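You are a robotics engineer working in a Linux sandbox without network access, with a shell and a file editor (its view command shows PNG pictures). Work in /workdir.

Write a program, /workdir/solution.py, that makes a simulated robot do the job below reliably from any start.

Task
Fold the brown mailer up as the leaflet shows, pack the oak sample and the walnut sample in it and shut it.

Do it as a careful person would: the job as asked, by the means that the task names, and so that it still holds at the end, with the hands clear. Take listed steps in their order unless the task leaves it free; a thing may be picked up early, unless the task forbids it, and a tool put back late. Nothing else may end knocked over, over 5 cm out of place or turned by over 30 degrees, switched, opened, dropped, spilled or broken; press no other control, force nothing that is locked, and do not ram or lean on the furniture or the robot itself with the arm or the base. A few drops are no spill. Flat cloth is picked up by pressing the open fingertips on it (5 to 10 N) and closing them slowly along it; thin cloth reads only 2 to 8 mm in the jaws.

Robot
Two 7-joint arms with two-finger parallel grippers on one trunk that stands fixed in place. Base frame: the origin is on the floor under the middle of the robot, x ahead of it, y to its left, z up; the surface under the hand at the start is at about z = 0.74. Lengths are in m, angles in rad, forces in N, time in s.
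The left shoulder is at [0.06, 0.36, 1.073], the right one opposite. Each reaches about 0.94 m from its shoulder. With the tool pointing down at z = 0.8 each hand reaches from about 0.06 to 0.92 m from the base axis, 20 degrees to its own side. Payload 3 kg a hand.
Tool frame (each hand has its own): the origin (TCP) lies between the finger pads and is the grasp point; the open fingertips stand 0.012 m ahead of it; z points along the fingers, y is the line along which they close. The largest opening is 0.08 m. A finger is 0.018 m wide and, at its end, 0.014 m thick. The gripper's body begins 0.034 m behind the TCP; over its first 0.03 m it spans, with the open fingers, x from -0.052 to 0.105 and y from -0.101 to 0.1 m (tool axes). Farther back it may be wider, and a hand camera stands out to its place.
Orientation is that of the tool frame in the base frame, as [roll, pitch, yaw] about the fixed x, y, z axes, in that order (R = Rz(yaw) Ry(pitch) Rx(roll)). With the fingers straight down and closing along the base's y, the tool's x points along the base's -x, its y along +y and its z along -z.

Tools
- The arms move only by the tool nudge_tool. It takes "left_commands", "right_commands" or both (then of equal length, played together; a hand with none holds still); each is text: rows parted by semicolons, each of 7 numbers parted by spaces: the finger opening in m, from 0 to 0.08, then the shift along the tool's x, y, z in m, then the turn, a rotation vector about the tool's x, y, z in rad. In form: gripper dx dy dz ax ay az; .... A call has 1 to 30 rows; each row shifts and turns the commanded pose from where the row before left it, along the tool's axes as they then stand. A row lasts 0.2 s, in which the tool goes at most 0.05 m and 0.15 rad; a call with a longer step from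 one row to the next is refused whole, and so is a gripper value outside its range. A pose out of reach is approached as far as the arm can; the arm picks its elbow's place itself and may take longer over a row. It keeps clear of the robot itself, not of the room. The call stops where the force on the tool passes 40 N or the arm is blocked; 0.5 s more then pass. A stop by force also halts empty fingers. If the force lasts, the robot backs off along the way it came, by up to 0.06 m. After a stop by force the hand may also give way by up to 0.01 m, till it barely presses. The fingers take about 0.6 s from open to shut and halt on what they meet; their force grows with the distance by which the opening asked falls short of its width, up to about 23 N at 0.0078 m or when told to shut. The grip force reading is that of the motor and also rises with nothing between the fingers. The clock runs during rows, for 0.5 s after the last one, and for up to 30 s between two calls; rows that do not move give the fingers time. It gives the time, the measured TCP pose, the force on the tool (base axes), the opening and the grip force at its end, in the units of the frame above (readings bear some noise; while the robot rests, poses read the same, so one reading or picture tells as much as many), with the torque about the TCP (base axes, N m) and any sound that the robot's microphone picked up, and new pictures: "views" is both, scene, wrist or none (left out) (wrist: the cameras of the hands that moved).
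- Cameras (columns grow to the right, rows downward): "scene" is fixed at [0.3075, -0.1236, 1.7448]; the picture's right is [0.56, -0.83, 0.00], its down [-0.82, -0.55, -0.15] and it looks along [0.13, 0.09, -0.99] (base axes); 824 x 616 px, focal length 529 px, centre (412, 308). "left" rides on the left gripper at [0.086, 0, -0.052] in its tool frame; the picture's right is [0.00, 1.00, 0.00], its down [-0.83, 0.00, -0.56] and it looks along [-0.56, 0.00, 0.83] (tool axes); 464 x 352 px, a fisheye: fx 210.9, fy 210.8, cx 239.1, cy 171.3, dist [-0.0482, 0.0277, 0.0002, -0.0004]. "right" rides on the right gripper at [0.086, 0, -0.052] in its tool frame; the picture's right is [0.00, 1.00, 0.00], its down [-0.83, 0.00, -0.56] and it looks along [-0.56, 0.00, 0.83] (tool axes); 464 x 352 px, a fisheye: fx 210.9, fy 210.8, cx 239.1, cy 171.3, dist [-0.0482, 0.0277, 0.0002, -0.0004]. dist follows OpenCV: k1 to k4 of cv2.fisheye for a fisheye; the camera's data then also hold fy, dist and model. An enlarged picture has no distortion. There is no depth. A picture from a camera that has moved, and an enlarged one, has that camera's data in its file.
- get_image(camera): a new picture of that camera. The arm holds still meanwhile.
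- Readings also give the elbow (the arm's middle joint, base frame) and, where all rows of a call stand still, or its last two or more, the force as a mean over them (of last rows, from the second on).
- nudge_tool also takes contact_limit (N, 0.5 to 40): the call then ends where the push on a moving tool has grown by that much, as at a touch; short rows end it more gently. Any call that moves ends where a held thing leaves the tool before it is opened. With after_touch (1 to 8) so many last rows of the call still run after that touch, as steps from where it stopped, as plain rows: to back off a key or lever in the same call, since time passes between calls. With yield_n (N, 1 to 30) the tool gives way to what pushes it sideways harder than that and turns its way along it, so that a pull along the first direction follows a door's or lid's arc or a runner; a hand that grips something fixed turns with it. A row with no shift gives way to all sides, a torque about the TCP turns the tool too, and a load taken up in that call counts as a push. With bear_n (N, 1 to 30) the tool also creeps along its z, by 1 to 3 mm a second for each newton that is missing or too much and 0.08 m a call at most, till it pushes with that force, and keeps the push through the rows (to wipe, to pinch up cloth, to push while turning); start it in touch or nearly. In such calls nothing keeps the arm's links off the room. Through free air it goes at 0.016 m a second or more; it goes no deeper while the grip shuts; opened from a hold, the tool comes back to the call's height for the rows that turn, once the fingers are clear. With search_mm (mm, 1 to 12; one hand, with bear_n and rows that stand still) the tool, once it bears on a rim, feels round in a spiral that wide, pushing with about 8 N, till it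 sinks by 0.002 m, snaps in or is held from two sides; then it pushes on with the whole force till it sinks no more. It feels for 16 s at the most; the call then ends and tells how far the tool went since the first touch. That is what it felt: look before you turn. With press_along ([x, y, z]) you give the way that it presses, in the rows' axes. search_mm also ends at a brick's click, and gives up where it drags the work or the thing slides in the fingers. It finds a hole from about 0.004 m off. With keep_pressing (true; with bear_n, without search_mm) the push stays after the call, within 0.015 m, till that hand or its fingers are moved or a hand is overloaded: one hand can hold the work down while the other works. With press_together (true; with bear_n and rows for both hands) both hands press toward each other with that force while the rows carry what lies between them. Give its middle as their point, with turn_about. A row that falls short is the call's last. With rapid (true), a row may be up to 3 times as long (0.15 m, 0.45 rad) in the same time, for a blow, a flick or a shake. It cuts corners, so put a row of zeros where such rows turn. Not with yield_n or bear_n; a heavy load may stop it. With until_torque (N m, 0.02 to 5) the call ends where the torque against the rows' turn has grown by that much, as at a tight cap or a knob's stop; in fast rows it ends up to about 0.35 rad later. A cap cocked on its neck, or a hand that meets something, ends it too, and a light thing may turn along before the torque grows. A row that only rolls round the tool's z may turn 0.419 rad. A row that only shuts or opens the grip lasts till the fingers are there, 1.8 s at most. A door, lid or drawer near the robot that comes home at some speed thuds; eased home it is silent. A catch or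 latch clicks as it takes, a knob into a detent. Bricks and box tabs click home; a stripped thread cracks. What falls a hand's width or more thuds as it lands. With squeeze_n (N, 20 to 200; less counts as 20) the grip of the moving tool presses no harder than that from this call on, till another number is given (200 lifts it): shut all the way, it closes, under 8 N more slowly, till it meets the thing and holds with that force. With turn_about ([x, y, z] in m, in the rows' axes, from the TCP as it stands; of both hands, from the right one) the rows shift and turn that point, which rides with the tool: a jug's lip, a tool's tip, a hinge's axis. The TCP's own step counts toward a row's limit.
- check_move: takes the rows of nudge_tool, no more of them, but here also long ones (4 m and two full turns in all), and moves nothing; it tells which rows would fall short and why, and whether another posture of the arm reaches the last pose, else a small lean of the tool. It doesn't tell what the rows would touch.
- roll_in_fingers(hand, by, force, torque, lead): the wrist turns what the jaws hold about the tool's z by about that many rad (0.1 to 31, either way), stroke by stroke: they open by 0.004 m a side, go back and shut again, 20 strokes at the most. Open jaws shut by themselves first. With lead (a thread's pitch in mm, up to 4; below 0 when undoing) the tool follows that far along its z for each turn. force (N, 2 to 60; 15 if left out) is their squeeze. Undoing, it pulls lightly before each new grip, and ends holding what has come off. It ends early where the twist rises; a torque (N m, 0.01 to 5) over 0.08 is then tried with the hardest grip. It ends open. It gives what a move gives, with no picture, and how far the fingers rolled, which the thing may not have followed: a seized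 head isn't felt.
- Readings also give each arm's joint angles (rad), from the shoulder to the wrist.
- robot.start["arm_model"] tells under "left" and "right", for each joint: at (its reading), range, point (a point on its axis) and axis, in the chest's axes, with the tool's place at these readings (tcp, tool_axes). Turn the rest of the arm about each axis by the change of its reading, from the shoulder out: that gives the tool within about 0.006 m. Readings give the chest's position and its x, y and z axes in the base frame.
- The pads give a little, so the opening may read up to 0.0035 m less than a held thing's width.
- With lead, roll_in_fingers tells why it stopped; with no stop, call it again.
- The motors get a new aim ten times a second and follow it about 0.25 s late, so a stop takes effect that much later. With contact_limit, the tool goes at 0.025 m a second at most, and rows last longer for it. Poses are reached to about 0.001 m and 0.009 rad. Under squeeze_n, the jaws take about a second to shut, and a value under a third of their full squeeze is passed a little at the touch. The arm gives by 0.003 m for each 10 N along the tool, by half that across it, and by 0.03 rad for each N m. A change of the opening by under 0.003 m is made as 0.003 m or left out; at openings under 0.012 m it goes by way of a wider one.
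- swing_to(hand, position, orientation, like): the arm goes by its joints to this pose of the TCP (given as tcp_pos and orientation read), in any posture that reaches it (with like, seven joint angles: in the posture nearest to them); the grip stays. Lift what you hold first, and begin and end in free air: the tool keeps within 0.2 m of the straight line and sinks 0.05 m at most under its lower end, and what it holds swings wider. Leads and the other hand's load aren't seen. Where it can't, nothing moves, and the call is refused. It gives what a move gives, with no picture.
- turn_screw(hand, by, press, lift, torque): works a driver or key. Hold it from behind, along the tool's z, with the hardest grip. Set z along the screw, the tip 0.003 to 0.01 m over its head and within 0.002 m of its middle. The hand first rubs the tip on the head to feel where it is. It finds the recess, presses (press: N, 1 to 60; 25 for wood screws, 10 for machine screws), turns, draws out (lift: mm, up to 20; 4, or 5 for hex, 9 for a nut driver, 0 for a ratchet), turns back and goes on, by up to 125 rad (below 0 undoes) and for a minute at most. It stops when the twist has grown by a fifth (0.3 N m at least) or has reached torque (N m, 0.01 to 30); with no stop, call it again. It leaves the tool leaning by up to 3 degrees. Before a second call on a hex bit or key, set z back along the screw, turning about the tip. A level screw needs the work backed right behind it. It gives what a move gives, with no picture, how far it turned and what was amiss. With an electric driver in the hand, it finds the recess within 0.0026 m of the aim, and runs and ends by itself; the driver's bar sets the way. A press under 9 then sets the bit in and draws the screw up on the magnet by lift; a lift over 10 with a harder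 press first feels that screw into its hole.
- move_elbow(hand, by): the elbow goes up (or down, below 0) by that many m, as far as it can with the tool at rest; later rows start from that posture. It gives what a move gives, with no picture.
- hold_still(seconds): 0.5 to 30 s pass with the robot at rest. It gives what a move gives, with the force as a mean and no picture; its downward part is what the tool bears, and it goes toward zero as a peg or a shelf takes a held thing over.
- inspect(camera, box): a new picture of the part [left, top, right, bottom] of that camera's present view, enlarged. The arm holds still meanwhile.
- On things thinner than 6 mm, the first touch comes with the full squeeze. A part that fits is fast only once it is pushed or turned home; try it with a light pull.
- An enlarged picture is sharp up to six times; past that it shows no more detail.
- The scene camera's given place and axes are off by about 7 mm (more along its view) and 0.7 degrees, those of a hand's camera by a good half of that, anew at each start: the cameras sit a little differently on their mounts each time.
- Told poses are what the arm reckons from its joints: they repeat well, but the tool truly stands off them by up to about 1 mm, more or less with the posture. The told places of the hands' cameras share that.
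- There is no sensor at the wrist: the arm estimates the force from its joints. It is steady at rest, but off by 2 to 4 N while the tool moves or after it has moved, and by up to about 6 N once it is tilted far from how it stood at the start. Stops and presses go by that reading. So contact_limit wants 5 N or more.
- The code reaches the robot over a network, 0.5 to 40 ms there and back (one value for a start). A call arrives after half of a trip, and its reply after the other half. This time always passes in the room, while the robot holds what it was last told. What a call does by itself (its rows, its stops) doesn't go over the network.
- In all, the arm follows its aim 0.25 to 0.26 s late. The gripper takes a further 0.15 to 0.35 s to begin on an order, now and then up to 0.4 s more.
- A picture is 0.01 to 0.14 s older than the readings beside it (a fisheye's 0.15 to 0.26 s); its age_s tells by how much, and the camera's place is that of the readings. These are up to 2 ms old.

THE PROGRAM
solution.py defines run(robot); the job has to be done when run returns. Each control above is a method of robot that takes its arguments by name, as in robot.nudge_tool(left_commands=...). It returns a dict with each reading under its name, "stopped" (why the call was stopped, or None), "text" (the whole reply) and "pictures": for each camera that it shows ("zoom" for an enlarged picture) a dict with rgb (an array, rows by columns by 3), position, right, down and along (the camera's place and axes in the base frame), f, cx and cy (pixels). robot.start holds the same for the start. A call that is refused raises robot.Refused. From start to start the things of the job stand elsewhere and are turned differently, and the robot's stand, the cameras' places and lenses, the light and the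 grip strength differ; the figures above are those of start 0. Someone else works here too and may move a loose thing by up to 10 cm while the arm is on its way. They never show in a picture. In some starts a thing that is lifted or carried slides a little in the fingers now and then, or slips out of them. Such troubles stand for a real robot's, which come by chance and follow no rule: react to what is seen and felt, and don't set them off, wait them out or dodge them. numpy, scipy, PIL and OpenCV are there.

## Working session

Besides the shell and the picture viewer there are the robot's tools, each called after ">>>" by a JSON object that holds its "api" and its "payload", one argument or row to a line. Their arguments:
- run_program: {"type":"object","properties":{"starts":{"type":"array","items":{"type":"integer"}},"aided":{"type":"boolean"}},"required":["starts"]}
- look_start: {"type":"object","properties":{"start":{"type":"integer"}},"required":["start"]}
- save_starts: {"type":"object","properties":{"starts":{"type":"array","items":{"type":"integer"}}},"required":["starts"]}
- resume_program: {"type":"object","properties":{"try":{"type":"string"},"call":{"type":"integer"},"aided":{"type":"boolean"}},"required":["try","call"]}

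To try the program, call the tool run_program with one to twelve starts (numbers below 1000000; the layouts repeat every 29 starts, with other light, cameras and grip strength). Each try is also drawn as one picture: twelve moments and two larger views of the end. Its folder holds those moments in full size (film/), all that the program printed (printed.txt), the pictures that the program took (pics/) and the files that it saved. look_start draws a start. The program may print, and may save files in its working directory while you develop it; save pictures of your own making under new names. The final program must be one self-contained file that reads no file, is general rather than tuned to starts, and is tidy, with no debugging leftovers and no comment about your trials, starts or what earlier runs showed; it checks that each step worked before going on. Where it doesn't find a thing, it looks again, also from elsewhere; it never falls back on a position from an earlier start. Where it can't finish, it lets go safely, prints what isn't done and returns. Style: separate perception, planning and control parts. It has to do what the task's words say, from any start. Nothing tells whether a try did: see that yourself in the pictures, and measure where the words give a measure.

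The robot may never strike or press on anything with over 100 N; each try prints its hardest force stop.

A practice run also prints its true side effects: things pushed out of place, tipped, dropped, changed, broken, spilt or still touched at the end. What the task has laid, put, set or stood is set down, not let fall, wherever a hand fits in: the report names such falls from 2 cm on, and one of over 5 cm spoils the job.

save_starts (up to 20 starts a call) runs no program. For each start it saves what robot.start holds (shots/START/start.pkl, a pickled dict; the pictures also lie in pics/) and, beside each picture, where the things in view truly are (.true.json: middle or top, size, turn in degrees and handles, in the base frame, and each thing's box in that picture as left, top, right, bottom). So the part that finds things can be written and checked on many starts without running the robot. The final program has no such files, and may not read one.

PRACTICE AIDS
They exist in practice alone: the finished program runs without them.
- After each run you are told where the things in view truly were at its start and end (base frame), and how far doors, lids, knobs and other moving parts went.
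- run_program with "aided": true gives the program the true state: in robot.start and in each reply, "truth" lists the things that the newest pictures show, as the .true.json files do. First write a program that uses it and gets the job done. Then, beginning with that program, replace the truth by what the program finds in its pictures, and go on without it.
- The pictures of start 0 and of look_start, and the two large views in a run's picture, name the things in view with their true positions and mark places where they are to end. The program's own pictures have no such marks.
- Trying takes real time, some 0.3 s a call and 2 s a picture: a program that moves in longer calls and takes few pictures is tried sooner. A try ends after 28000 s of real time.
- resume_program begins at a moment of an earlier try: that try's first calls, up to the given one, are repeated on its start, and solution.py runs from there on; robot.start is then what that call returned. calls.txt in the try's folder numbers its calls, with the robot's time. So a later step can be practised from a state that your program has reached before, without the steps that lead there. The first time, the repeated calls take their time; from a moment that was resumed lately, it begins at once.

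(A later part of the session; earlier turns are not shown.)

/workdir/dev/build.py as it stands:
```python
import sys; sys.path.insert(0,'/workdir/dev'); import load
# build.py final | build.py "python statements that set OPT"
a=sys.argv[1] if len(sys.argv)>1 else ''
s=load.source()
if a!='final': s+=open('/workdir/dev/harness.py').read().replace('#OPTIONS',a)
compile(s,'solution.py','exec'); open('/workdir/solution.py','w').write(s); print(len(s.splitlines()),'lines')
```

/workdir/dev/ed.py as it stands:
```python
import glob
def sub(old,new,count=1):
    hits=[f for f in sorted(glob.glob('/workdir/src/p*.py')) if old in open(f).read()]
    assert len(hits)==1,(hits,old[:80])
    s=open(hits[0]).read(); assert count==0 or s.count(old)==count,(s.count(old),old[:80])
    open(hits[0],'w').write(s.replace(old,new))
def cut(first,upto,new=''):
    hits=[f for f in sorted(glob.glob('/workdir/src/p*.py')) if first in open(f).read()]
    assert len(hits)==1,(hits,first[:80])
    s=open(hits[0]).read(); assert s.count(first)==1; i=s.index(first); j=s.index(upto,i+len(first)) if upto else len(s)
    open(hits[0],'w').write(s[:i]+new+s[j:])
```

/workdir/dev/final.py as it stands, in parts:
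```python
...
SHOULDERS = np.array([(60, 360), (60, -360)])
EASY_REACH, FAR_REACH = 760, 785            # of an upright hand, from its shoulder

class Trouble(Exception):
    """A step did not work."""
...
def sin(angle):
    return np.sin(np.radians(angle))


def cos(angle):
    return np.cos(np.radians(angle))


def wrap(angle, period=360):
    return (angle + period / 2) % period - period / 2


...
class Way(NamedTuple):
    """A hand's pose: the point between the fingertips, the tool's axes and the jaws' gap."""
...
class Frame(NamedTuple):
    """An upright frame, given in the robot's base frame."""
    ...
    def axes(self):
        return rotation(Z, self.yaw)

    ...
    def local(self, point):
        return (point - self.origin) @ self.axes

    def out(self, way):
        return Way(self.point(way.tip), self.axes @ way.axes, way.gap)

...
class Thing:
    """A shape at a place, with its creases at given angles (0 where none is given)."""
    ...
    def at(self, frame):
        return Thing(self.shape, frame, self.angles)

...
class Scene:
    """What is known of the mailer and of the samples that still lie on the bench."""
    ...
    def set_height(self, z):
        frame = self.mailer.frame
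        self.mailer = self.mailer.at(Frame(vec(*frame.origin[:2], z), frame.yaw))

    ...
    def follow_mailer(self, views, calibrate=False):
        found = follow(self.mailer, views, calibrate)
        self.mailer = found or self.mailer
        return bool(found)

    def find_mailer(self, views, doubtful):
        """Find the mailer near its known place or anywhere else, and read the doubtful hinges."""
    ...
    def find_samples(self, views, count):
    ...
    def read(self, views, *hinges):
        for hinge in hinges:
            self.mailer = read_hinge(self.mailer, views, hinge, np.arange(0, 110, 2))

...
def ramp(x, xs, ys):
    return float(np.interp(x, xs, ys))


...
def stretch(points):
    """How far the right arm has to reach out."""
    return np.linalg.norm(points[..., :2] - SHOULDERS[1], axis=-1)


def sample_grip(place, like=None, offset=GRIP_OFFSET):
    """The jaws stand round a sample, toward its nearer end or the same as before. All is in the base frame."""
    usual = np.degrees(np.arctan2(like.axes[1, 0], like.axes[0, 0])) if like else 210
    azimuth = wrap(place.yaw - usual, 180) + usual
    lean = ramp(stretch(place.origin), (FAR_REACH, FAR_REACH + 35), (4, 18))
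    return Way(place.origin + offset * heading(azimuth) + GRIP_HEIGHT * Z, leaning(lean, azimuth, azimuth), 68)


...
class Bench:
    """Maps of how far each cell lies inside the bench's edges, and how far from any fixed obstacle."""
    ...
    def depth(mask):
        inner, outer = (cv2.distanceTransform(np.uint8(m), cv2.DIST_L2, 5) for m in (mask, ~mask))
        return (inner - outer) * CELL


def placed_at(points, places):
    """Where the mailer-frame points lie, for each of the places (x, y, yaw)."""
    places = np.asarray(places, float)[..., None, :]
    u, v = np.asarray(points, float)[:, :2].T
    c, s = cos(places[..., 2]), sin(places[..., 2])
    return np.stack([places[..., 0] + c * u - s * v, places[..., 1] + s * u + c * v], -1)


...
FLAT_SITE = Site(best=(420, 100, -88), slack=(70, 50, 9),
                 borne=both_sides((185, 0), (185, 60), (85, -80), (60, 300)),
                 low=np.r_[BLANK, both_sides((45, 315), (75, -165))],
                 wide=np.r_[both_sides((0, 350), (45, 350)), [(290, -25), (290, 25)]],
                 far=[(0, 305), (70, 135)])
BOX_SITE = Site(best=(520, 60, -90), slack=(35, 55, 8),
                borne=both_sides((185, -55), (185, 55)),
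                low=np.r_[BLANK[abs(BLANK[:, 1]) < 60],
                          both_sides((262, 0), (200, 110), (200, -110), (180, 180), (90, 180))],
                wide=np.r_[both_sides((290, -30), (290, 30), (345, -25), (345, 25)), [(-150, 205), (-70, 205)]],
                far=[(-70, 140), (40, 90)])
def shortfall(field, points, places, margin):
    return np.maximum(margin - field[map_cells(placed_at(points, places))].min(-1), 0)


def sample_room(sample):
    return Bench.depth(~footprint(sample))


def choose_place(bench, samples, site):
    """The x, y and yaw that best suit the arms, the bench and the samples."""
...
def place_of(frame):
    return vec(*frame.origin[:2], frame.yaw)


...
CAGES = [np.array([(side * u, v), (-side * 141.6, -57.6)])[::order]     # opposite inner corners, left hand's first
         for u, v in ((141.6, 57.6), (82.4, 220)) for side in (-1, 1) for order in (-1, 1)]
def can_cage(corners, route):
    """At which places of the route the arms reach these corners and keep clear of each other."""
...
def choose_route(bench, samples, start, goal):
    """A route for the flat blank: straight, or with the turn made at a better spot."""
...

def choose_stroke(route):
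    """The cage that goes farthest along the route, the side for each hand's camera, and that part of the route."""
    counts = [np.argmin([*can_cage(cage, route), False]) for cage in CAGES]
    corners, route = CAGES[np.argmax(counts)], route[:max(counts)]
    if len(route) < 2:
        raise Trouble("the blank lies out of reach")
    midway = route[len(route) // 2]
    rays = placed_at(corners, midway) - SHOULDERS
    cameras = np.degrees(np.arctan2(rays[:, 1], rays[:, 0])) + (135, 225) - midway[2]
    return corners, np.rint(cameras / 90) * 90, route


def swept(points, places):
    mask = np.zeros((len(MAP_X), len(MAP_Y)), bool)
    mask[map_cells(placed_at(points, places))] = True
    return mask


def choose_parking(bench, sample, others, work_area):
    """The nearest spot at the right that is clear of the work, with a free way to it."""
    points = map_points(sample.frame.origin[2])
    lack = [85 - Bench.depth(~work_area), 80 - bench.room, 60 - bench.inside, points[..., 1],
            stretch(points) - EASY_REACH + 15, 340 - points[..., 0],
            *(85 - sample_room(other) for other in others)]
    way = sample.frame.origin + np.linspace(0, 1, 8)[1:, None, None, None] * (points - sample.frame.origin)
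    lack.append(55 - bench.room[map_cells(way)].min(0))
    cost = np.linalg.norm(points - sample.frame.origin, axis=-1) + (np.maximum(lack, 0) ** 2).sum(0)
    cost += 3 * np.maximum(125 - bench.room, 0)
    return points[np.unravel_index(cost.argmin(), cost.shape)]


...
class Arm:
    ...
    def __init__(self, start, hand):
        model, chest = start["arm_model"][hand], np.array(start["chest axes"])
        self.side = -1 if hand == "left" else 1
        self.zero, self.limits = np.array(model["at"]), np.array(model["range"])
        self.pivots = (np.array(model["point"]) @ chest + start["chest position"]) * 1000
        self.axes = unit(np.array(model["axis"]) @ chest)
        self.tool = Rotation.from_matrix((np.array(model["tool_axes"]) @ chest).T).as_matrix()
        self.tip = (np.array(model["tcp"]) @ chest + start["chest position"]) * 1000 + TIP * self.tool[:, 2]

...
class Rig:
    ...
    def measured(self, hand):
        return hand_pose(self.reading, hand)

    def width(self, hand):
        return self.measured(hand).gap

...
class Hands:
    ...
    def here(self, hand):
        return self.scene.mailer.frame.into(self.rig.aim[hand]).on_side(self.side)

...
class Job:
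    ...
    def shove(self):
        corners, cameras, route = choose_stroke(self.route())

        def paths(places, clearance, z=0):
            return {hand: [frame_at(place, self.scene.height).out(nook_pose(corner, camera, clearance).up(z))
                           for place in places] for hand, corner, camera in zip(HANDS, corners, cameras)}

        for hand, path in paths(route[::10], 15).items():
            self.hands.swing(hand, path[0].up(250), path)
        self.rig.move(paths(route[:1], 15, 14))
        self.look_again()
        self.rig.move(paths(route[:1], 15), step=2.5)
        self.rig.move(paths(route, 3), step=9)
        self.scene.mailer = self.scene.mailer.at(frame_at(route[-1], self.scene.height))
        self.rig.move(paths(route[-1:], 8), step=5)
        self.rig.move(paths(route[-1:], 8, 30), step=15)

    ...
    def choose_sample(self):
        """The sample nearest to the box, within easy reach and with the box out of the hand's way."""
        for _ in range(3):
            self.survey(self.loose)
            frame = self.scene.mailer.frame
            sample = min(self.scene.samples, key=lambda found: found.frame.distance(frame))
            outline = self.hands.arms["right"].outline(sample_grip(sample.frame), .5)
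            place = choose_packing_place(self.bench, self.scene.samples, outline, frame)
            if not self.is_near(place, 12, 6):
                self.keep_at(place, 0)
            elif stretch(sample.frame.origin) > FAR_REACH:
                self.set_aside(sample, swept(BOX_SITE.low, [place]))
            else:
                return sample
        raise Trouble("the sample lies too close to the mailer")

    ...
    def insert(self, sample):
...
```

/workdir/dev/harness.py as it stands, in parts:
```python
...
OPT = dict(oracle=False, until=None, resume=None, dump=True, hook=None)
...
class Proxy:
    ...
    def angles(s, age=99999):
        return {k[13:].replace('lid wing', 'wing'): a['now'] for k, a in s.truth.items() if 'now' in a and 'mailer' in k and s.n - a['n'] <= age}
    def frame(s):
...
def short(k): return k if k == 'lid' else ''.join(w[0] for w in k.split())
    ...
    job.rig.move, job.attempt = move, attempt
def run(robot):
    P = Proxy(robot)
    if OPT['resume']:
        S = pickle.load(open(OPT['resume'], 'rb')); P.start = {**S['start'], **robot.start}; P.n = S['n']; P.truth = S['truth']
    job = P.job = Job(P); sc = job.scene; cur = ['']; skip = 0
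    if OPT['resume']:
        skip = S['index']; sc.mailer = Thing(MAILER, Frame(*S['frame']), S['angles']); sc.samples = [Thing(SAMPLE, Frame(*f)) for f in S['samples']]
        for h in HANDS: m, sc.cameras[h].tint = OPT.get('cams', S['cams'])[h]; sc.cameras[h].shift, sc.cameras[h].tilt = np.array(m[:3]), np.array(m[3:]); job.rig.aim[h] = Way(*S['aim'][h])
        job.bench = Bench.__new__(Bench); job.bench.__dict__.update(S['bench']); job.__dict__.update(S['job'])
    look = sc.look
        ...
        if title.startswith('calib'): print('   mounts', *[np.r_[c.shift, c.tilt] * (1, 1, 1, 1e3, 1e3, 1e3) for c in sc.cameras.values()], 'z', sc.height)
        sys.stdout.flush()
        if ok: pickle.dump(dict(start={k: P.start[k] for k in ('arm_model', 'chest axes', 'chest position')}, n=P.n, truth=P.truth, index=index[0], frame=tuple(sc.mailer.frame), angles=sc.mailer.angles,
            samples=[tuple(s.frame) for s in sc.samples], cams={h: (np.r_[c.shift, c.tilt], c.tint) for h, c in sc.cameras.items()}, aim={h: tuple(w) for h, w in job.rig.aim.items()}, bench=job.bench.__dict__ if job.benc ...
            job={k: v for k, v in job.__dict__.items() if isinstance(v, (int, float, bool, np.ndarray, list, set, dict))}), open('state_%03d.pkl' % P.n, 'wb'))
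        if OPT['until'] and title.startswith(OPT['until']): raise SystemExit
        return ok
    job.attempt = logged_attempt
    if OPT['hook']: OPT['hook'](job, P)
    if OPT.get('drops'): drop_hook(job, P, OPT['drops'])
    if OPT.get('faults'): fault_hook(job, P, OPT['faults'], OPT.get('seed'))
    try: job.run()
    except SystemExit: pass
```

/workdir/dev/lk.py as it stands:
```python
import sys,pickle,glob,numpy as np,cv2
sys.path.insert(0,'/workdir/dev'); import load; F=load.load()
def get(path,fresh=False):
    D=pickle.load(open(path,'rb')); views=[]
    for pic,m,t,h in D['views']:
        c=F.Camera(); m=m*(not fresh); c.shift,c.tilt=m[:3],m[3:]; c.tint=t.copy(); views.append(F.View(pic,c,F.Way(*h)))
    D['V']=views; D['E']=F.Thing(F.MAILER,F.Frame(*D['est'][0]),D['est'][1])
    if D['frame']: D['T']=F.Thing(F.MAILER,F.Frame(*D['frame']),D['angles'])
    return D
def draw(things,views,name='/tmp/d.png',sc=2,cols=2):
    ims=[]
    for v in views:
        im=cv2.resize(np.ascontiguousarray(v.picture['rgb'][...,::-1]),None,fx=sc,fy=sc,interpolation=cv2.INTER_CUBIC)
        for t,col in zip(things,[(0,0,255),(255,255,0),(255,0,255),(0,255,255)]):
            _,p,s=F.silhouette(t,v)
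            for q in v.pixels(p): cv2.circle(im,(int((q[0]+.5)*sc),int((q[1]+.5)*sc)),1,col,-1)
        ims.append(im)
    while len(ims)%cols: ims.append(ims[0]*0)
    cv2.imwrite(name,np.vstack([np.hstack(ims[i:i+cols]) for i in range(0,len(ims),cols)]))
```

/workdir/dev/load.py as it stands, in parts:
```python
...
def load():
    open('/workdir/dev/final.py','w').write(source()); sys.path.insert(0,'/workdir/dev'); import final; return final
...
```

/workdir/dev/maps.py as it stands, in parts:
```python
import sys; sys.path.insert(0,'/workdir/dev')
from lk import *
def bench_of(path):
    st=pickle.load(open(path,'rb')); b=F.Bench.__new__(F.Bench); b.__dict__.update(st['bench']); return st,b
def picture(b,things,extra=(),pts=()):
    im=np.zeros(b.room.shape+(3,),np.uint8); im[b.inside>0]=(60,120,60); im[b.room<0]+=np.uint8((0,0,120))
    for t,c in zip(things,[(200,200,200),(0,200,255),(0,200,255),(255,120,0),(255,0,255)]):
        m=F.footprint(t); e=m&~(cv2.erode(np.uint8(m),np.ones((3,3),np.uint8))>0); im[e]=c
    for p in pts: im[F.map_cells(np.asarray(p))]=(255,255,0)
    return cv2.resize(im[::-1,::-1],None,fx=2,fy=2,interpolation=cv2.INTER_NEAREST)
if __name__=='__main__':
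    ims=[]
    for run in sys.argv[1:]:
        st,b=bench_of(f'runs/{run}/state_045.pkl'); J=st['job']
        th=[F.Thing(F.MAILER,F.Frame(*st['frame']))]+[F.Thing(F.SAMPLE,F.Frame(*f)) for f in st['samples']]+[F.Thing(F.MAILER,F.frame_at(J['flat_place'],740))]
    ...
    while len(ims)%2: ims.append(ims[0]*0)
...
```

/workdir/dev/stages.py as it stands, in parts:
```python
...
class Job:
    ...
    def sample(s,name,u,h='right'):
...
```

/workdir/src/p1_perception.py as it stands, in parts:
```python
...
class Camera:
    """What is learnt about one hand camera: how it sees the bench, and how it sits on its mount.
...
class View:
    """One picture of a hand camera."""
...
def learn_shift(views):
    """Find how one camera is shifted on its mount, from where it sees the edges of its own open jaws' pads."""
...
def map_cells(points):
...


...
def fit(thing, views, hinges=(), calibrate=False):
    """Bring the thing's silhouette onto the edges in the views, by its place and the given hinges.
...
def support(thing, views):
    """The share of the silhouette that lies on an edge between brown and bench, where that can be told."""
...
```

>>> {"api": "resume_program", "payload": {
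  "try": "100_start143",
  "call": 359
}}

```text
start 143: the program ran to its end; ended at 609 s after 9 calls; force stops 0; side effects: none; picture: runs/101_start143/film.png
truly, at the start (base frame, m): brown mailer middle [0.437, 0.245, 0.741], turned -61.0 degrees; oak sample middle [0.388, -0.192, 0.748], turned -150.0 degrees; brown mailer inside top [0.44, 0.247, 0.743], turned -61.0 degrees; walnut sample middle [0.453, -0.084, 0.748], turned -170.0 degrees; brown mailer right inner wall middle [0.529, 0.078, 0.741], turned to 0.0 degrees (shut 90.0, open 0.0); end bracket middle [0.525, -0.238, 0.757], turned 5.0 degrees; brown mailer back wall middle [0.513, 0.287, 0.741], turned to -0.0 degrees (shut 90.0, open 0.0); brown mailer right wall top middle [0.513, 0.107, 0.741], turned to 0.0 degrees (shut 90.0, open 0.0); brown mailer right front ear middle [0.417, 0.103, 0.741], turned to -0.0 degrees (shut 90.0, open 0.0); brown mailer left back ear middle [0.456, 0.387, 0.741], turned to 0.0 degrees (shut 90.0, open 0.0); brown mailer left outer wall middle [0.377, 0.354, 0.741], turned to -0.0 degrees (shut 90.0, open 0.0); brown mailer right outer wall middle [0.497, 0.136, 0.741], turned to -0.0 degrees (shut 90.0, open 0.0); brown mailer lid middle [0.588, 0.328, 0.741], turned to -0.0 degrees (shut 90.0, open 0.0); brown mailer left lid wing middle [0.538, 0.42, 0.741], turned to 0.0 degrees (shut 90.0, open 0.0); brown mailer left wall top middle [0.36, 0.383, 0.741], turned to 0.0 degrees (shut 90.0, open 0.0); brown mailer front wall middle [0.361, 0.203, 0.741], turned to 0.0 degrees (shut 90.0, open 0.0)
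truly, at the end (base frame, m): brown mailer middle [0.514, 0.1, 0.741], turned -98.0 degrees; oak sample middle [0.339, -0.195, 0.748], turned -149.0 degrees; brown mailer inside top [0.518, 0.099, 0.743], turned -98.0 degrees; walnut sample middle [0.524, 0.129, 0.751], turned 172.0 degrees; chain link middle [0.413, -0.325, 0.757], turned 0.0 degrees; end bracket middle [0.525, -0.238, 0.757], turned 5.0 degrees; chain link middle [0.408, -0.42, 0.757], turned -6.0 degrees; brown mailer right front ear middle [0.47, 0.015, 0.771], turned to 89.5 degrees (shut 90.0, open 0.0); brown mailer right wall top middle [0.502, 0.01, 0.803], turned to 88.4 degrees (shut 90.0, open 0.0); brown mailer right outer wall middle [0.502, 0.007, 0.772], turned to 89.5 degrees (shut 90.0, open 0.0); brown mailer right inner wall middle [0.503, 0.014, 0.773], turned to 90.9 degrees (shut 90.0, open 0.0); brown mailer right lid wing middle [0.55, -0.011, 0.858], turned to 0.1 degrees (shut 90.0, open 0.0); brown mailer right back ear middle [0.534, 0.006, 0.771], turned to 89.5 degrees (shut 90.0, open 0.0); brown mailer left lid wing middle [0.579, 0.196, 0.858], turned to -0.2 degrees (shut 90.0, open 0.0); brown mailer front wall middle [0.458, 0.108, 0.772], turned to 89.2 degrees (shut 90.0, open 0.0); brown mailer tuck flap middle [0.555, 0.094, 0.938], turned to 0.3 degrees (shut 90.0, open 0.0)
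truly, parts that move: brown mailer right inner wall turns from 90 (shut) to 0 (open) degrees: 0 at the start, 0 to 109.9 on the way, 90.9 at the end; brown mailer back wall turns from 90 (shut) to 0 (open) degrees: -0 at the start, -0 to 143 on the way, 89.3 at the end; brown mailer right wall top turns from 90 (shut) to 0 (open) degrees: 0 at the start, -0.3 to 98.8 on the way, 88.4 at the end; brown mailer right front ear turns from 90 (shut) to 0 (open) degrees: -0 at the start, -10.8 to 146.4 on the way, 89.5 at the end; brown mailer left back ear turns from 90 (shut) to 0 (open) degrees: 0 at the start, -14.4 to 142.6 on the way, 89.5 at the end; brown mailer left outer wall turns from 90 (shut) to 0 (open) degrees: -0 at the start, -0 to 90.4 on the way, 89.5 at the end; brown mailer right outer wall turns from 90 (shut) to 0 (open) degrees: -0 at the start, -0 to 90.4 on the way, 89.5 at the end; brown mailer lid turns from 90 (shut) to 0 (open) degrees: -0 at the start, -0 to 24.1 on the way, 7.4 at the end
[ 318.85 -207.28  876.43] [ 1.17 -0.52 -0.88  3.03 -0.82  0.53  0.54] [0.075, -0.4868, 1.373]
[[-2.86 -1.73 -2.86  0.1  -2.86 -0.58 -3.65]
 [ 2.86  1.73  2.86  3.04  2.86  3.12  2.08]]
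down right hand would fall short: row 3, 4, 5 (row 3: the arm would meet the robot's body; short by 0.015 m and 0.0 rad; another posture of the arm reaches the last pose)
dx20 right hand would fall short: row 4 (row 4: joint 4 at its end (1 is at the shoulder); short by 0.03 m and 0.0 rad; another posture of the arm reaches the last pose)
dx40 every row is in reach
lean-6 every row is in reach
lean-12 every row is in reach
az241 right hand would fall short: row 7, 8 (row 7: the arm would meet the robot's body; short by 0.028 m and 0.0 rad; another posture of the arm reaches the last pose)
az181 every row is in reach
a pose was out of reach time: 608.6
left_tcp_pos: [0.4341, 0.3998, 1.0912]
left_orientation: [-3.141, -0.349, 3.138]
left_force: [-0.8, -0.9, 0.9]
left_ft_torque: [0.17, -0.17, -0.06]
left_gripper_width: 0.0304
left_finger_f [ 318.65 -207.17  806.53] [1.686, -0.052, -1.339, 3.03, -0.613, 0.066, 0.426]
```

```bash
cd /workdir && cp dev/final_100.py solution.py && python3 - <<'EOF'
import glob,cv2,numpy as np,json
def pics(d): return sorted(glob.glob('/workdir/runs/%s/pics/*.png'%d))
def calls(d): return [l.split() for l in open('/workdir/runs/%s/calls.txt'%d) if l[0].isdigit()]
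def bycall(d):
    P=[p for p in pics(d) if '/000_' not in p]; C=[int(c[0]) for c in calls(d) if c[3]=='get_image']; assert len(P)==len(C); return dict(zip(C,P))
B=bycall('100_start128'); ims=[B[k] for k in (88,89)]
for d in ('100_start138','100_start119'):
    B=bycall(d); C=calls(d); names=''.join(c[3][0] for c in C)
    import re
    m=[x.end() for x in re.finditer('nnnhgghgn',names)]; print(d,m,[names[k:k+8] for k in m])
    ims+=[B[int(C[m[0]-2][0])],B[int(C[m[1]-2][0])]]
print(ims)
I=[cv2.imread(p) for p in ims]; cv2.imwrite('/tmp/d.png',np.vstack([np.hstack(I[i:i+2]) for i in (0,2,4)]))
EOF
```

```text
100_start138 [355, 390, 425] ['nnnnnssh', 'nnnnnhgg', 'nnnnnhgg']
100_start119 [353, 388, 423] ['nnnnnssh', 'nnnnnhgg', 'nnnnnhgg']
['/workdir/runs/100_start128/pics/107_left.png', '/workdir/runs/100_start128/pics/108_right.png', '/workdir/runs/100_start138/pics/398_right.png', '/workdir/runs/100_start138/pics/434_right.png', '/workdir/runs/100_start119/pics/398_right.png', '/workdir/runs/100_start119/pics/434_right.png']
```

View /tmp/d.png

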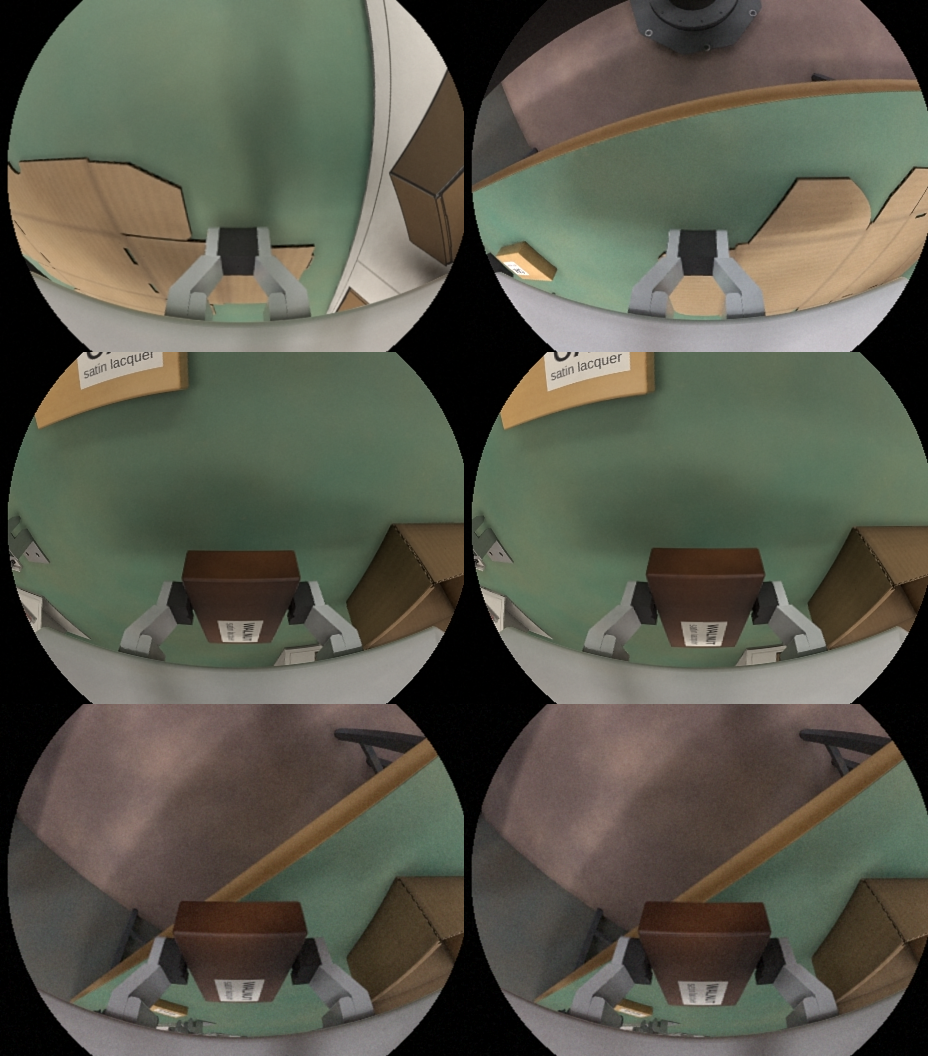

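```bash
cd /workdir && cat > dev/replay.py <<'EOF'
"""views out of an unaided run's pictures"""
import sys,glob,json,re; sys.path.insert(0,'/workdir/dev')
from lk import *
np.set_printoptions(precision=1,suppress=True,linewidth=200)
class Run:
    def __init__(s,d):
        s.C=[l.split() for l in open('/workdir/runs/%s/calls.txt'%d) if l[0].isdigit()]; s.names=''.join(c[3][0] for c in s.C)
        P=[p for p in sorted(glob.glob('/workdir/runs/%s/pics/*.png'%d)) if '/000_' not in p]
        s.B=dict(zip([int(c[0]) for c in s.C if c[3]=='get_image'],P)); s.cams={h:F.Camera() for h in F.HANDS}
        k=s.names.index('nhggnhggnhgg'); s.cal=k; first=min(s.B); s.view(first),s.view(first+1)
        V=[s.view(k+i) for i in (3,4,7,8,11,12)]; F.learn_shift(V[::2]); F.learn_shift(V[1::2])
        s.sc=F.Scene(None); s.sc.set_height(740.3); s.sc.find_mailer([s.view(first),s.view(first+1)],[]); s.sc.follow_mailer(V,True)
    def view(s,n,gap=80):
        p=s.B[n]; J=json.load(open(p[:-3]+'json')); J=J.get('camera',J) if 'along' not in J else J; J['rgb']=cv2.imread(p)[...,::-1]
        a,d,r=(np.array(J[k]) for k in ('along','down','right')); c,sn=np.cos(np.radians(34)),np.sin(np.radians(34))
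        A=np.c_[-sn*a-c*d,r,c*a-sn*d]; tip=np.array(J['position'])*1e3-A@F.CAMERA_PLACE
        return F.View(J,s.cams['left' if 'left' in p else 'right'],F.Way(tip,A,gap))
EOF
cat > dev/held.py <<'EOF'
from replay import *
for d in sorted(sum([glob.glob('/workdir/runs/'+a) for a in sys.argv[1:]],[])):
    R=Run(d.split('/')[-1]); out=[]
    for m in re.finditer('nnnhgghgn',R.names):
        v=R.view(m.end()-1,49); h=v.hand
        usual=F.Frame(h.tip-24*h.axes[:,0]*(1,1,0)-6*F.Z,np.degrees(np.arctan2(h.axes[1,0],h.axes[0,0]))+180)
        t=F.fit(F.Thing(F.SAMPLE,usual),[v]); out.append('%.2f %s'%(F.support(t,[v]),usual.local(t.frame.origin)))
    print(d[-8:],*out,sep=' | ',flush=True)
EOF
cd dev && timeout 560 python3 held.py '100_*'
```

```text
start119 | 0.42 [-1.2 -1.9 -0. ] | 0.79 [-0.  -1.8 -0. ] | 0.75 [ 0.1  1.5 -0. ]
start128 | 0.79 [-1.8  1.6 -0. ] | 0.88 [ 0.5  0.9 -0. ]
start133 | 0.82 [-0.3 -0.6 -0. ] | 0.84 [ 0.3 -0.2 -0. ]
start134 | 0.86 [-0.5 -0.6 -0. ] | 0.82 [ 0.3 -1.1 -0. ]
start135 | 0.87 [ 2.1 -0.3 -0. ] | 0.85 [ 0.4  1.4 -0. ]
start136 | 0.85 [-0.6 -1.4 -0. ] | 0.85 [ 0.1 -1.4 -0. ]
start137 | 0.86 [ 0.1 -1.4 -0. ] | 0.76 [-1.5 -1.4 -0. ]
start138 | 0.35 [ 0.8 -2.6 -0. ] | 0.80 [-0.7 -1.4 -0. ] | 0.83 [-0.2 -1.  -0. ]
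start140 | 0.77 [ 0.5  2.2 -0. ] | 0.86 [ 2.3  0.9 -0. ]
start141 | 0.86 [-1.1 -0.4 -0. ] | 0.85 [ 1.6 -0.1  0. ]
start142 | 0.84 [-0.3  2.1 -0. ] | 0.84 [ 0.6  1.3 -0. ]
start143 | 0.76 [-0.4  1.8 -0. ]
```

```bash
cd /workdir && python3 dev/build.py "OPT.update(verbose=0,until='lay the')"
```

```text
2097 lines
```

>>> {"api": "run_program", "payload": {
  "starts": [128],
  "aided": true
}}

```text
start 128: the program ran to its end; ended at 173 s after 116 calls; force stops 2, the hardest at 40 N; side effects: none; picture: runs/102_start128/film.png
truly, at the start (base frame, m): brown mailer middle [0.504, 0.187, 0.741], turned 122.0 degrees; oak sample middle [0.373, -0.138, 0.748], turned -80.0 degrees; brown mailer inside top [0.5, 0.185, 0.743], turned 122.0 degrees; walnut sample middle [0.61, -0.195, 0.748], turned 18.0 degrees; mailer leaflet middle [0.805, 0.166, 0.873], turned -90.0 degrees; brown mailer front wall middle [0.577, 0.234, 0.741], turned to 0.0 degrees (shut 90.0, open 0.0); brown mailer right front ear middle [0.515, 0.33, 0.741], turned to -0.0 degrees (shut 90.0, open 0.0); brown mailer left front ear middle [0.638, 0.136, 0.741], turned to -0.0 degrees (shut 90.0, open 0.0); brown mailer right outer wall middle [0.438, 0.292, 0.741], turned to -0.0 degrees (shut 90.0, open 0.0); end bracket middle [0.475, -0.338, 0.757], turned 5.0 degrees; brown mailer right wall top middle [0.42, 0.321, 0.741], turned to 0.0 degrees (shut 90.0, open 0.0); brown mailer left outer wall middle [0.57, 0.082, 0.741], turned to -0.0 degrees (shut 90.0, open 0.0); knurled screw middle [0.668, 0.543, 0.764], turned 90.0 degrees; brown mailer right inner wall middle [0.402, 0.349, 0.741], turned to 0.0 degrees (shut 90.0, open 0.0); brown mailer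 left wall top middle [0.588, 0.054, 0.741], turned to 0.0 degrees (shut 90.0, open 0.0); brown mailer back wall middle [0.43, 0.141, 0.741], turned to -0.0 degrees (shut 90.0, open 0.0)
truly, at the end (base frame, m): brown mailer middle [0.35, 0.103, 0.742], turned -89.0 degrees; oak sample middle [0.339, -0.24, 0.748], turned -80.0 degrees; brown mailer inside top [0.354, 0.103, 0.743], turned -89.0 degrees; walnut sample middle [0.61, -0.195, 0.748], turned 18.0 degrees; brown mailer left back ear middle [0.435, 0.219, 0.742], turned to 0.1 degrees (shut 90.0, open 0.0); brown mailer left inner wall middle [0.348, 0.294, 0.742], turned to 0.0 degrees (shut 90.0, open 0.0); brown mailer right inner wall middle [0.352, -0.088, 0.742], turned to 0.0 degrees (shut 90.0, open 0.0); brown mailer left wall top middle [0.349, 0.261, 0.742], turned to 0.0 degrees (shut 90.0, open 0.0); brown mailer left lid wing middle [0.522, 0.209, 0.742], turned to 0.0 degrees (shut 90.0, open 0.0); brown mailer right back ear middle [0.437, -0.011, 0.742], turned to 0.0 degrees (shut 90.0, open 0.0); brown mailer right wall top middle [0.352, -0.055, 0.742], turned to 0.0 degrees (shut 90.0, open 0.0); brown mailer left outer wall middle [0.349, 0.227, 0.742], turned to -0.0 degrees (shut 90.0, open 0.0); brown mailer right lid wing middle [0.525, 0.0, 0.742], turned to 0.0 degrees (shut 90.0, open 0.0); brown mailer right outer wall middle [0.352, -0.021, 0.742], turned to -0.0 degrees (shut 90.0, open 0.0); end bracket middle [0.475, -0.338, 0.757], turned 5.0 degrees; brown mailer back wall middle [0.437, 0.104, 0.742], turned to -0.0 degrees (shut 90.0, open 0.0)
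truly, parts that move: brown mailer front wall turns from 90 (shut) to 0 (open) degrees: 0 at the start, 0 to 0 on the way, -0 at the end; brown mailer right front ear turns from 90 (shut) to 0 (open) degrees: -0 at the start, -0 to -0 on the way, 0 at the end; brown mailer left front ear turns from 90 (shut) to 0 (open) degrees: -0 at the start, -0 to 0.2 on the way, 0.2 at the end; brown mailer right outer wall turns from 90 (shut) to 0 (open) degrees: -0 at the start, -0 to -0 on the way, -0 at the end; brown mailer right wall top turns from 90 (shut) to 0 (open) degrees: 0 at the start, 0 to 0 on the way, 0 at the end; brown mailer left outer wall turns from 90 (shut) to 0 (open) degrees: -0 at the start, -0 to -0 on the way, -0 at the end; brown mailer right inner wall turns from 90 (shut) to 0 (open) degrees: 0 at the start, 0 to 0 on the way, 0 at the end; brown mailer left wall top turns from 90 (shut) to 0 (open) degrees: 0 at the start, 0 to 0 on the way, 0 at the end
   (fit sup 0.42)
   follow 14 True sup 0.97 err [2.7 5.3 0. ] 0.1
find the blank n14 t18 real37 True at [497.9 186.8 122.2] err [2.7 5.3 0. ] 0.1 | 
calibrate the cameras n29 t33 real63 True at [504.4 186.7 122.3] err [-0.9 -0.1 -0. ] 0.2 | 
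   mounts [-7.8  0.4  2.   4.8 -0.7  1.3] [-4.1  2.5  0.   5.1 -5.4 -5.8] z 740.2999458322602
choose where to work n45 t54 real98 True at [503.5 186.8 122.4] err [-0.3  0.6  0. ] 0.2 | 
   places [350. 100. -88.] [500.  80. -88.] [array([ 374.9, -138.3,  100. ]), array([ 611.2, -194.8,   18.7])]
make room on the bench n67 t84 real158 True at [503.4 186.8 122.4] err [-0.3  0.8  0. ] 0.2 | 
   stop 91 stopped in row 25 (right hand): the force on the tool passed its limit at 40 N (the readin l [  -2.3 -123.3    1.1] F[ 2.2  1.7 -0.5] q[ 0.4  0.4 -0.2  2.5  0.4  0.2 -1.2] r [-53.4 269.6   1.1] F[ 0.2 -0.1 -0.2] q[ 0.3  0.5  0.2  2.4 -0.4  0.3 -1.2]
   stop 92 stopped in row 11 (right hand): the force on the tool passed its limit at 40 N (the readin l [  82.  -103.6    0.6] F[ 0.1  0.5 -1.3] q[ 0.3  0.3 -0.   2.8  0.7  0.  -1. ] r [-115.6  239.1    0.3] F[3.4 1.  4.1] q[ 0.2  0.6  0.3  2.2 -0.5  0.4 -1.6]
Could not lay the blank in place: stopped in row 11 (right hand): the force on the tool passed its limit at 40 N (the readings are from after the stop); the commanded pose is now the measured one
   (fit sup 0.07)
lay the blank in place n116 t173 real326 True at [351.3 101.4 270.8] err [ 1.4  1.1 -0. ] 0.2 |
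```

```bash
cd /workdir && python3 - <<'EOF'
import pickle,glob,sys
sys.path.insert(0,'dev')
from lk import *
np.set_printoptions(precision=0,suppress=True,linewidth=200)
for f in sorted(glob.glob('runs/102_start128/look_*.pkl'))[8:]:
    S=pickle.load(open(f,'rb')); q=S['truth']['mailer leaflet']
    print(S['n'],q['centre'],q['yaw'],q['n'],F.place_of(F.Frame(*S['est'][0])),*[(v[3][0],round(np.degrees(np.arctan2(v[3][1][1,0],v[3][1][0,0])))) for v in S['views']] if S['views'][0][3][0][2]<800 else '')
EOF
cat dev/planchk.py | head -30
```

```text
49 [0.805, 0.166, 0.873] -90.0 35 [504. 187. 122.]
52 [0.805, 0.166, 0.873] -90.0 35 [504. 187. 122.] (array([ 375., -137.,  792.]), -80)
55 [0.805, 0.166, 0.873] -90.0 35 [504. 187. 122.] (array([ 375., -138.,  762.]), -80)
67 [0.805, 0.166, 0.873] -90.0 35 [504. 187. 122.]
73 [0.805, 0.166, 0.873] -90.0 35 [503. 187. 122.] (array([487., 373., 754.]), 122) (array([527.,  -1., 755.]), -148)
83 [0.805, 0.166, 0.873] -90.0 78 [454. 191. 167.]
89 [0.805, 0.166, 0.873] -90.0 89 [457. 189. 166.] (array([642., 226., 755.]), 76) (array([289., -21., 755.]), -104)
100 [0.808, 0.166, 0.873] -90.0 90 [458. 191. 165.]
106 [0.809, 0.166, 0.873] -90.0 101 [369. 141. 235.] (array([535., 226., 755.]), 55) (array([203.,  53., 755.]), -125)
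116 [0.809, 0.166, 0.873] -90.0 101 [350. 100. 272.]
import sys; sys.path.insert(0,'/workdir/dev')
from maps import *
np.set_printoptions(precision=0,suppress=True,linewidth=200)
ims=[]
for run in sys.argv[1:]:
    L=[get(f) for f in sorted(glob.glob(f'runs/{run}/look_0[2-6]*.pkl'))]; L=[D for D in L if D['step'].startswith('choose')]
    V=sum([D['V'] for D in L],[]); D=L[-1]; m=D['E']
    sm=[F.Thing(F.SAMPLE,F.Frame(F.vec(*np.array(q['centre'][:2])*1e3,m.frame.origin[2]),q['yaw'])) for k,q in D['truth'].items() if 'sample' in k]
    b=F.Bench(V,[m,*sm]); flat,box=(F.choose_place(b,sm,s) for s in (F.FLAT_SITE,F.BOX_SITE)); p=F.place_of(m.frame); print(run,p,'flat',flat,'box',box); old=list(sm)
    for k in range(3):
        route=F.choose_route(b,sm,p,flat); area=F.swept(F.BLANK,route)|F.swept(F.FLAT_SITE.low,[flat])|F.swept(F.BOX_SITE.low,np.linspace(flat,box,8))
        w=[s for s in sm if F.sample_room(s)[area].min()<12]
        if not w: break
        s=min(w,key=lambda s:s.frame.origin[1]); sp=F.choose_parking(b,s,[o for o in sm if o is not s],area); c=F.map_cells(sp)
        print('   park',F.place_of(s.frame),sp,'work %.0f room %.0f inside %.0f stretch %.0f'%(F.Bench.depth(~area)[c],b.room[c],b.inside[c],F.stretch(sp))); sm[sm.index(s)]=s.at(F.Frame(sp,s.frame.yaw))
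    else: print('   STILL IN THE WAY')
    for k in range(5):
        if np.linalg.norm((p-flat)[:2])<15 and abs(F.wrap((p-flat)[2]))<4: break
        c,cam,r=F.choose_stroke(F.choose_route(b,sm,p,flat)); p=r[-1]; print('   stroke',p,'lack %.0f'%F.shortfall(b.room,F.BLANK,r,15).max())
    ims.append(picture(b,[m,*sm,F.Thing(F.MAILER,F.frame_at(flat,740))],pts=[F.placed_at(np.r_[F.BOX_SITE.wide,F.BOX_OUTLINE],box)]))
while len(ims)%2: ims.append(ims[0]*0)
cv2.imwrite('/tmp/m.png',np.vstack([np.hstack(ims[i:i+2]) for i in range(0,len(ims),2)]))
```

```bash
cd /workdir && cat > dev/moved.py <<'EOF'
import pickle,glob,sys,numpy as np
for d in sorted(sum([glob.glob('/workdir/runs/'+a) for a in sys.argv[1:]],[])):
    last={}; out=[]
    for f in sorted(glob.glob(d+'/state_*.pkl')):
        S=pickle.load(open(f,'rb'))
        for k,q in S['truth'].items():
            if 'brown mailer' in k or 'sample' in k or 'centre' not in q: continue
            c=np.array(q['centre'])*1e3
            if k in last and .5<np.abs(c-last[k]).max()<25: out.append('%s n%d %s'%(k,S['n'],(c-last[k]).round()))
            last[k]=c
    if out: print(d[14:],*out[:6],sep=' | ')
EOF
python3 dev/moved.py '09[257]_*' '102_*'
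python3 - <<'EOF'
import sys; sys.path.insert(0,'/workdir/dev')
from ed import *
cut('def choose_stroke(route):','    midway = route[len(route) // 2]','''def choose_stroke(bench, route):
    """The cage that goes farthest along the route, the side for each hand's camera, and that part of the route.

    A cage with room all round for the grippers' bodies is preferred.
    """
    for room in (120, 90, 0):
        usable = [can_cage(cage, route) & (shortfall(bench.room, cage, route, room) == 0) for cage in CAGES]
        counts = [np.argmin([*along, False]) for along in usable]
        if max(counts) >= min(len(route), 8):
            break
    corners, route = CAGES[np.argmax(counts)], route[:max(counts)]
    if len(route) < 2:
        raise Trouble("the blank lies out of reach")
''')
sub('choose_stroke(self.route())','choose_stroke(self.bench, self.route())')
sub('EASY_REACH, FAR_REACH = 760, 785            # of an upright hand, from its shoulder','NEAR_REACH, EASY_REACH, FAR_REACH = 340, 760, 785     # of an upright hand, from its shoulder')
sub('lean = ramp(stretch(place.origin), (FAR_REACH, FAR_REACH + 35), (4, 18))','lean = ramp(stretch(place.origin), (NEAR_REACH - 60, NEAR_REACH - 10, FAR_REACH, FAR_REACH + 35), (-8, 4, 4, 18))')
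sub('''            stretch(points) - EASY_REACH + 15, 340 - points[..., 0],''','''            stretch(points) - EASY_REACH + 15, 2 * (NEAR_REACH + 20 - stretch(points)), 340 - points[..., 0],''')
sub('elif stretch(sample.frame.origin) > FAR_REACH:','elif not NEAR_REACH < stretch(sample.frame.origin) < FAR_REACH:')
EOF
cat > dev/strokes.py <<'EOF'
"""plan the room making and the strokes from the pictures of earlier runs"""
from replay import *
np.set_printoptions(precision=0,suppress=True,linewidth=220)
for d in sorted(sum([glob.glob('/workdir/runs/'+a) for a in sys.argv[1:]],[])):
    R=Run(d.split('/')[-1]); ks=[k for k in sorted(R.B) if k>R.cal+12][:6]; V=[R.view(k) for k in ks]; sc=R.sc
    if not (sc.find_mailer(V[4:],[]) and sc.find_samples(V[4:],2) or sc.find_samples(V,2)): print(d,'??'); continue
    m,sm=sc.mailer,list(sc.samples); b=F.Bench(V,[m,*sm]); flat,box=(F.choose_place(b,sm,s) for s in (F.FLAT_SITE,F.BOX_SITE)); p=F.place_of(m.frame); out=[d[-8:]]
    pickle.dump((b.__dict__,p,[tuple(s.frame) for s in sm]),open('/tmp/bench_%s.pkl'%d.split('/')[-1],'wb'))
    for k in range(3):
        route=F.choose_route(b,sm,p,flat); area=F.swept(F.BLANK,route)|F.swept(F.FLAT_SITE.low,[flat])|F.swept(F.BOX_SITE.low,np.linspace(flat,box,8))
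        w=[s for s in sm if F.sample_room(s)[area].min()<12]
        if not w: break
        s=min(w,key=lambda s:s.frame.origin[1]); sp=F.choose_parking(b,s,[o for o in sm if o is not s],area); c=F.map_cells(sp)
        out.append('park%s w%.0f r%.0f i%.0f s%.0f'%(sp[:2],F.Bench.depth(~area)[c],b.room[c],b.inside[c],F.stretch(sp))); sm[sm.index(s)]=s.at(F.Frame(sp,s.frame.yaw))
    else: out.append('STILL IN THE WAY')
    st=[]
    for k in range(9):
        if np.linalg.norm((p-flat)[:2])<15 and abs(F.wrap((p-flat)[2]))<4: break
        c,cam,r=F.choose_stroke(b,F.choose_route(b,sm,p,flat)); p=r[-1]; st.append('%d/%.0f'%(len(r),b.room[F.map_cells(F.placed_at(c,r))].min()))
    out.append('strokes '+' '.join(st))
    for s in sorted(sm,key=lambda s:np.linalg.norm(s.frame.origin[:2]-box[:2])):
        if not F.NEAR_REACH<F.stretch(s.frame.origin)<F.FAR_REACH:
            sp=F.choose_parking(b,s,[o for o in sm if o is not s],F.swept(F.BOX_SITE.low,[box])); out.append('repark %.0f>%.0f r%.0f'%(F.stretch(s.frame.origin),F.stretch(sp),b.room[F.map_cells(sp)]))
        sm.remove(s)
    print(*out,sep=' | ',flush=True)
EOF
cd dev; (timeout 570 python3 strokes.py '100_*' > /tmp/s1.txt 2>&1 &) ; timeout 570 python3 strokes.py '097_*' '095_start2*' 095_start4 095_start16 > /tmp/s2.txt 2>&1; cat /tmp/s1.txt /tmp/s2.txt
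```

```text
092_start19 | end bracket n67 [  4. -12.   0.]
097_start14 | mailer leaflet n150 [ 1. -1.  0.]
097_start15 | mailer leaflet n170 [ 2. -1.  0.]
102_start128 | mailer leaflet n116 [4. 0. 0.]
start119 | strokes 45/129 | repark 828>656 r245
start128 | park[ 640. -305.] w167 r128 i330 s583 | strokes 21/135 42/110 7/222
start133 | park[ 450. -265.] w85 r101 i220 s401 | strokes 33/172 | repark 298>360 r163
start134 | strokes 18/165
start135 | park[ 650. -220.] w86 r126 i355 s606 | strokes 31/174
start136 | park[ 395. -220.] w85 r110 i60 s363 | park[ 765. -115.] w82 r130 i292 s746 | strokes 19/225
start137 | park[ 395. -220.] w85 r110 i65 s363 | park[ 760. -135.] w83 r126 i295 s735 | strokes 11/214
start138 | park[ 580. -265.] w86 r161 i350 s529 | park[ 415. -285.] w84 r142 i185 s363 | strokes 15/150
start140 | park[ 400. -240.] w86 r91 i120 s361 | park[ 650. -185.] w85 r121 i350 s615 | strokes 14/215
start141 | park[ 410. -280.] w106 r95 i180 s359 | park[ 575. -250.] w84 r127 i345 s527 | strokes 8/201
start142 | park[ 625. -205.] w106 r126 i345 s586 | park[ 745. -200.] w140 r125 i225 s703 | strokes 15/225
start143 | park[ 395. -230.] w73 r72 i115 s359 | park[ 685. -195.] w88 r128 i315 s646 | strokes 33/188
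_start16 | park[ 655. -225.] w86 r127 i350 s610 | strokes 24/130 42/145
5_start2 | park[ 400. -240.] w86 r95 i120 s361 | park[ 660. -185.] w85 r125 i350 s625 | strokes 15/235
_start23 | park[ 655. -225.] w86 r127 i365 s610 | park[ 790. -220.] w133 r125 i230 s743 | strokes 52/149
_start25 | park[ 410. -280.] w101 r93 i180 s359 | park[ 580. -255.] w85 r128 i350 s530 | strokes 8/201
_start28 | park[ 410. -265.] w85 r109 i180 s363 | strokes 13/205
5_start4 | park[ 680. -225.] w87 r124 i324 s635 | strokes 17/215 | repark 329>360 r123
7_start0 | park[ 620. -250.] w86 r168 i335 s571 | strokes 9/165
7_start1 | park[ 605. -250.] w84 r169 i325 s556 | strokes 16/155
_start10 | park[ 400. -235.] w84 r123 i120 s362 | park[ 645. -210.] w87 r127 i355 s604 | strokes 10/180
_start11 | park[ 415. -220.] w86 r135 i80 s382 | park[ 770. -165.] w84 r127 i285 s736 | strokes 29/135 31/189
_start13 | park[ 400. -245.] w84 r117 i120 s359 | park[ 645. -215.] w84 r130 i365 s603 | strokes 10/249
_start14 | strokes 26/200
_start15 | park[ 395. -230.] w80 r97 i166 s359 | park[ 610. -230.] w84 r125 i360 s565 | strokes 10/185
7_start5 | park[ 445. -250.] w82 r113 i60 s400 | park[ 760. -180.] w85 r128 i335 s723 | strokes 11/220
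7_start6 | park[ 400. -240.] w86 r197 i65 s361 | strokes 23/200
7_start7 | park[ 400. -245.] w85 r100 i115 s359 | park[ 765. -135.] w86 r149 i260 s740 | strokes 42/159
7_start8 | park[ 400. -180.] w86 r126 i115 s385 | park[ 665. -180.] w84 r131 i345 s631 | strokes 9/120 33/115
7_start9 | strokes 32/122
```

```bash
cd /workdir && python3 - <<'EOF'
import sys; sys.path.insert(0,'/workdir/dev')
from ed import *
sub('2 * (NEAR_REACH + 20 - stretch(points))','NEAR_REACH + 20 - stretch(points)')
s=open('dev/harness.py').read()
if 'def seat_log' not in s:
    s=s.replace('def run(robot):\n    P = Proxy(robot)','''def seat_log(job, P):
    bear, wait = job.bear_on_side_wall, job.rig.wait
    def logged(gap, dwell, *a):
        def w(seconds):
            wait(seconds); h = job.hands.worker; job.rig.robot.get_image(camera=h); fr = job.scene.mailer.frame
            print('   bear', P.n, gap, 'aim %.1f at %s F%s w%.1f' % (job.hands.here(h).tip[2], fr.local(job.rig.measured(h).tip), np.array(job.rig.reading[h + '_force']) @ fr.axes, job.rig.width(h)), job.rig.clicks, ' '.join('%s=%.0f' % (short(k), v) for k, v in P.angles(1).items() if h in k and 'wall' in k or k in ('front wall', 'back wall')))
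        job.rig.wait = w
        try: bear(gap, dwell, *a)
        finally: job.rig.wait = wait
    job.bear_on_side_wall = logged
def run(robot):
    P = Proxy(robot)''').replace("    if OPT['hook']: OPT['hook'](job, P)\n","    if OPT['hook']: OPT['hook'](job, P)\n    if OPT.get('seat'): seat_log(job, P)\n")
    open('dev/harness.py','w').write(s)
EOF
python3 dev/build.py "OPT.update(verbose=0,seat=1)"
```

```text
2115 lines
```

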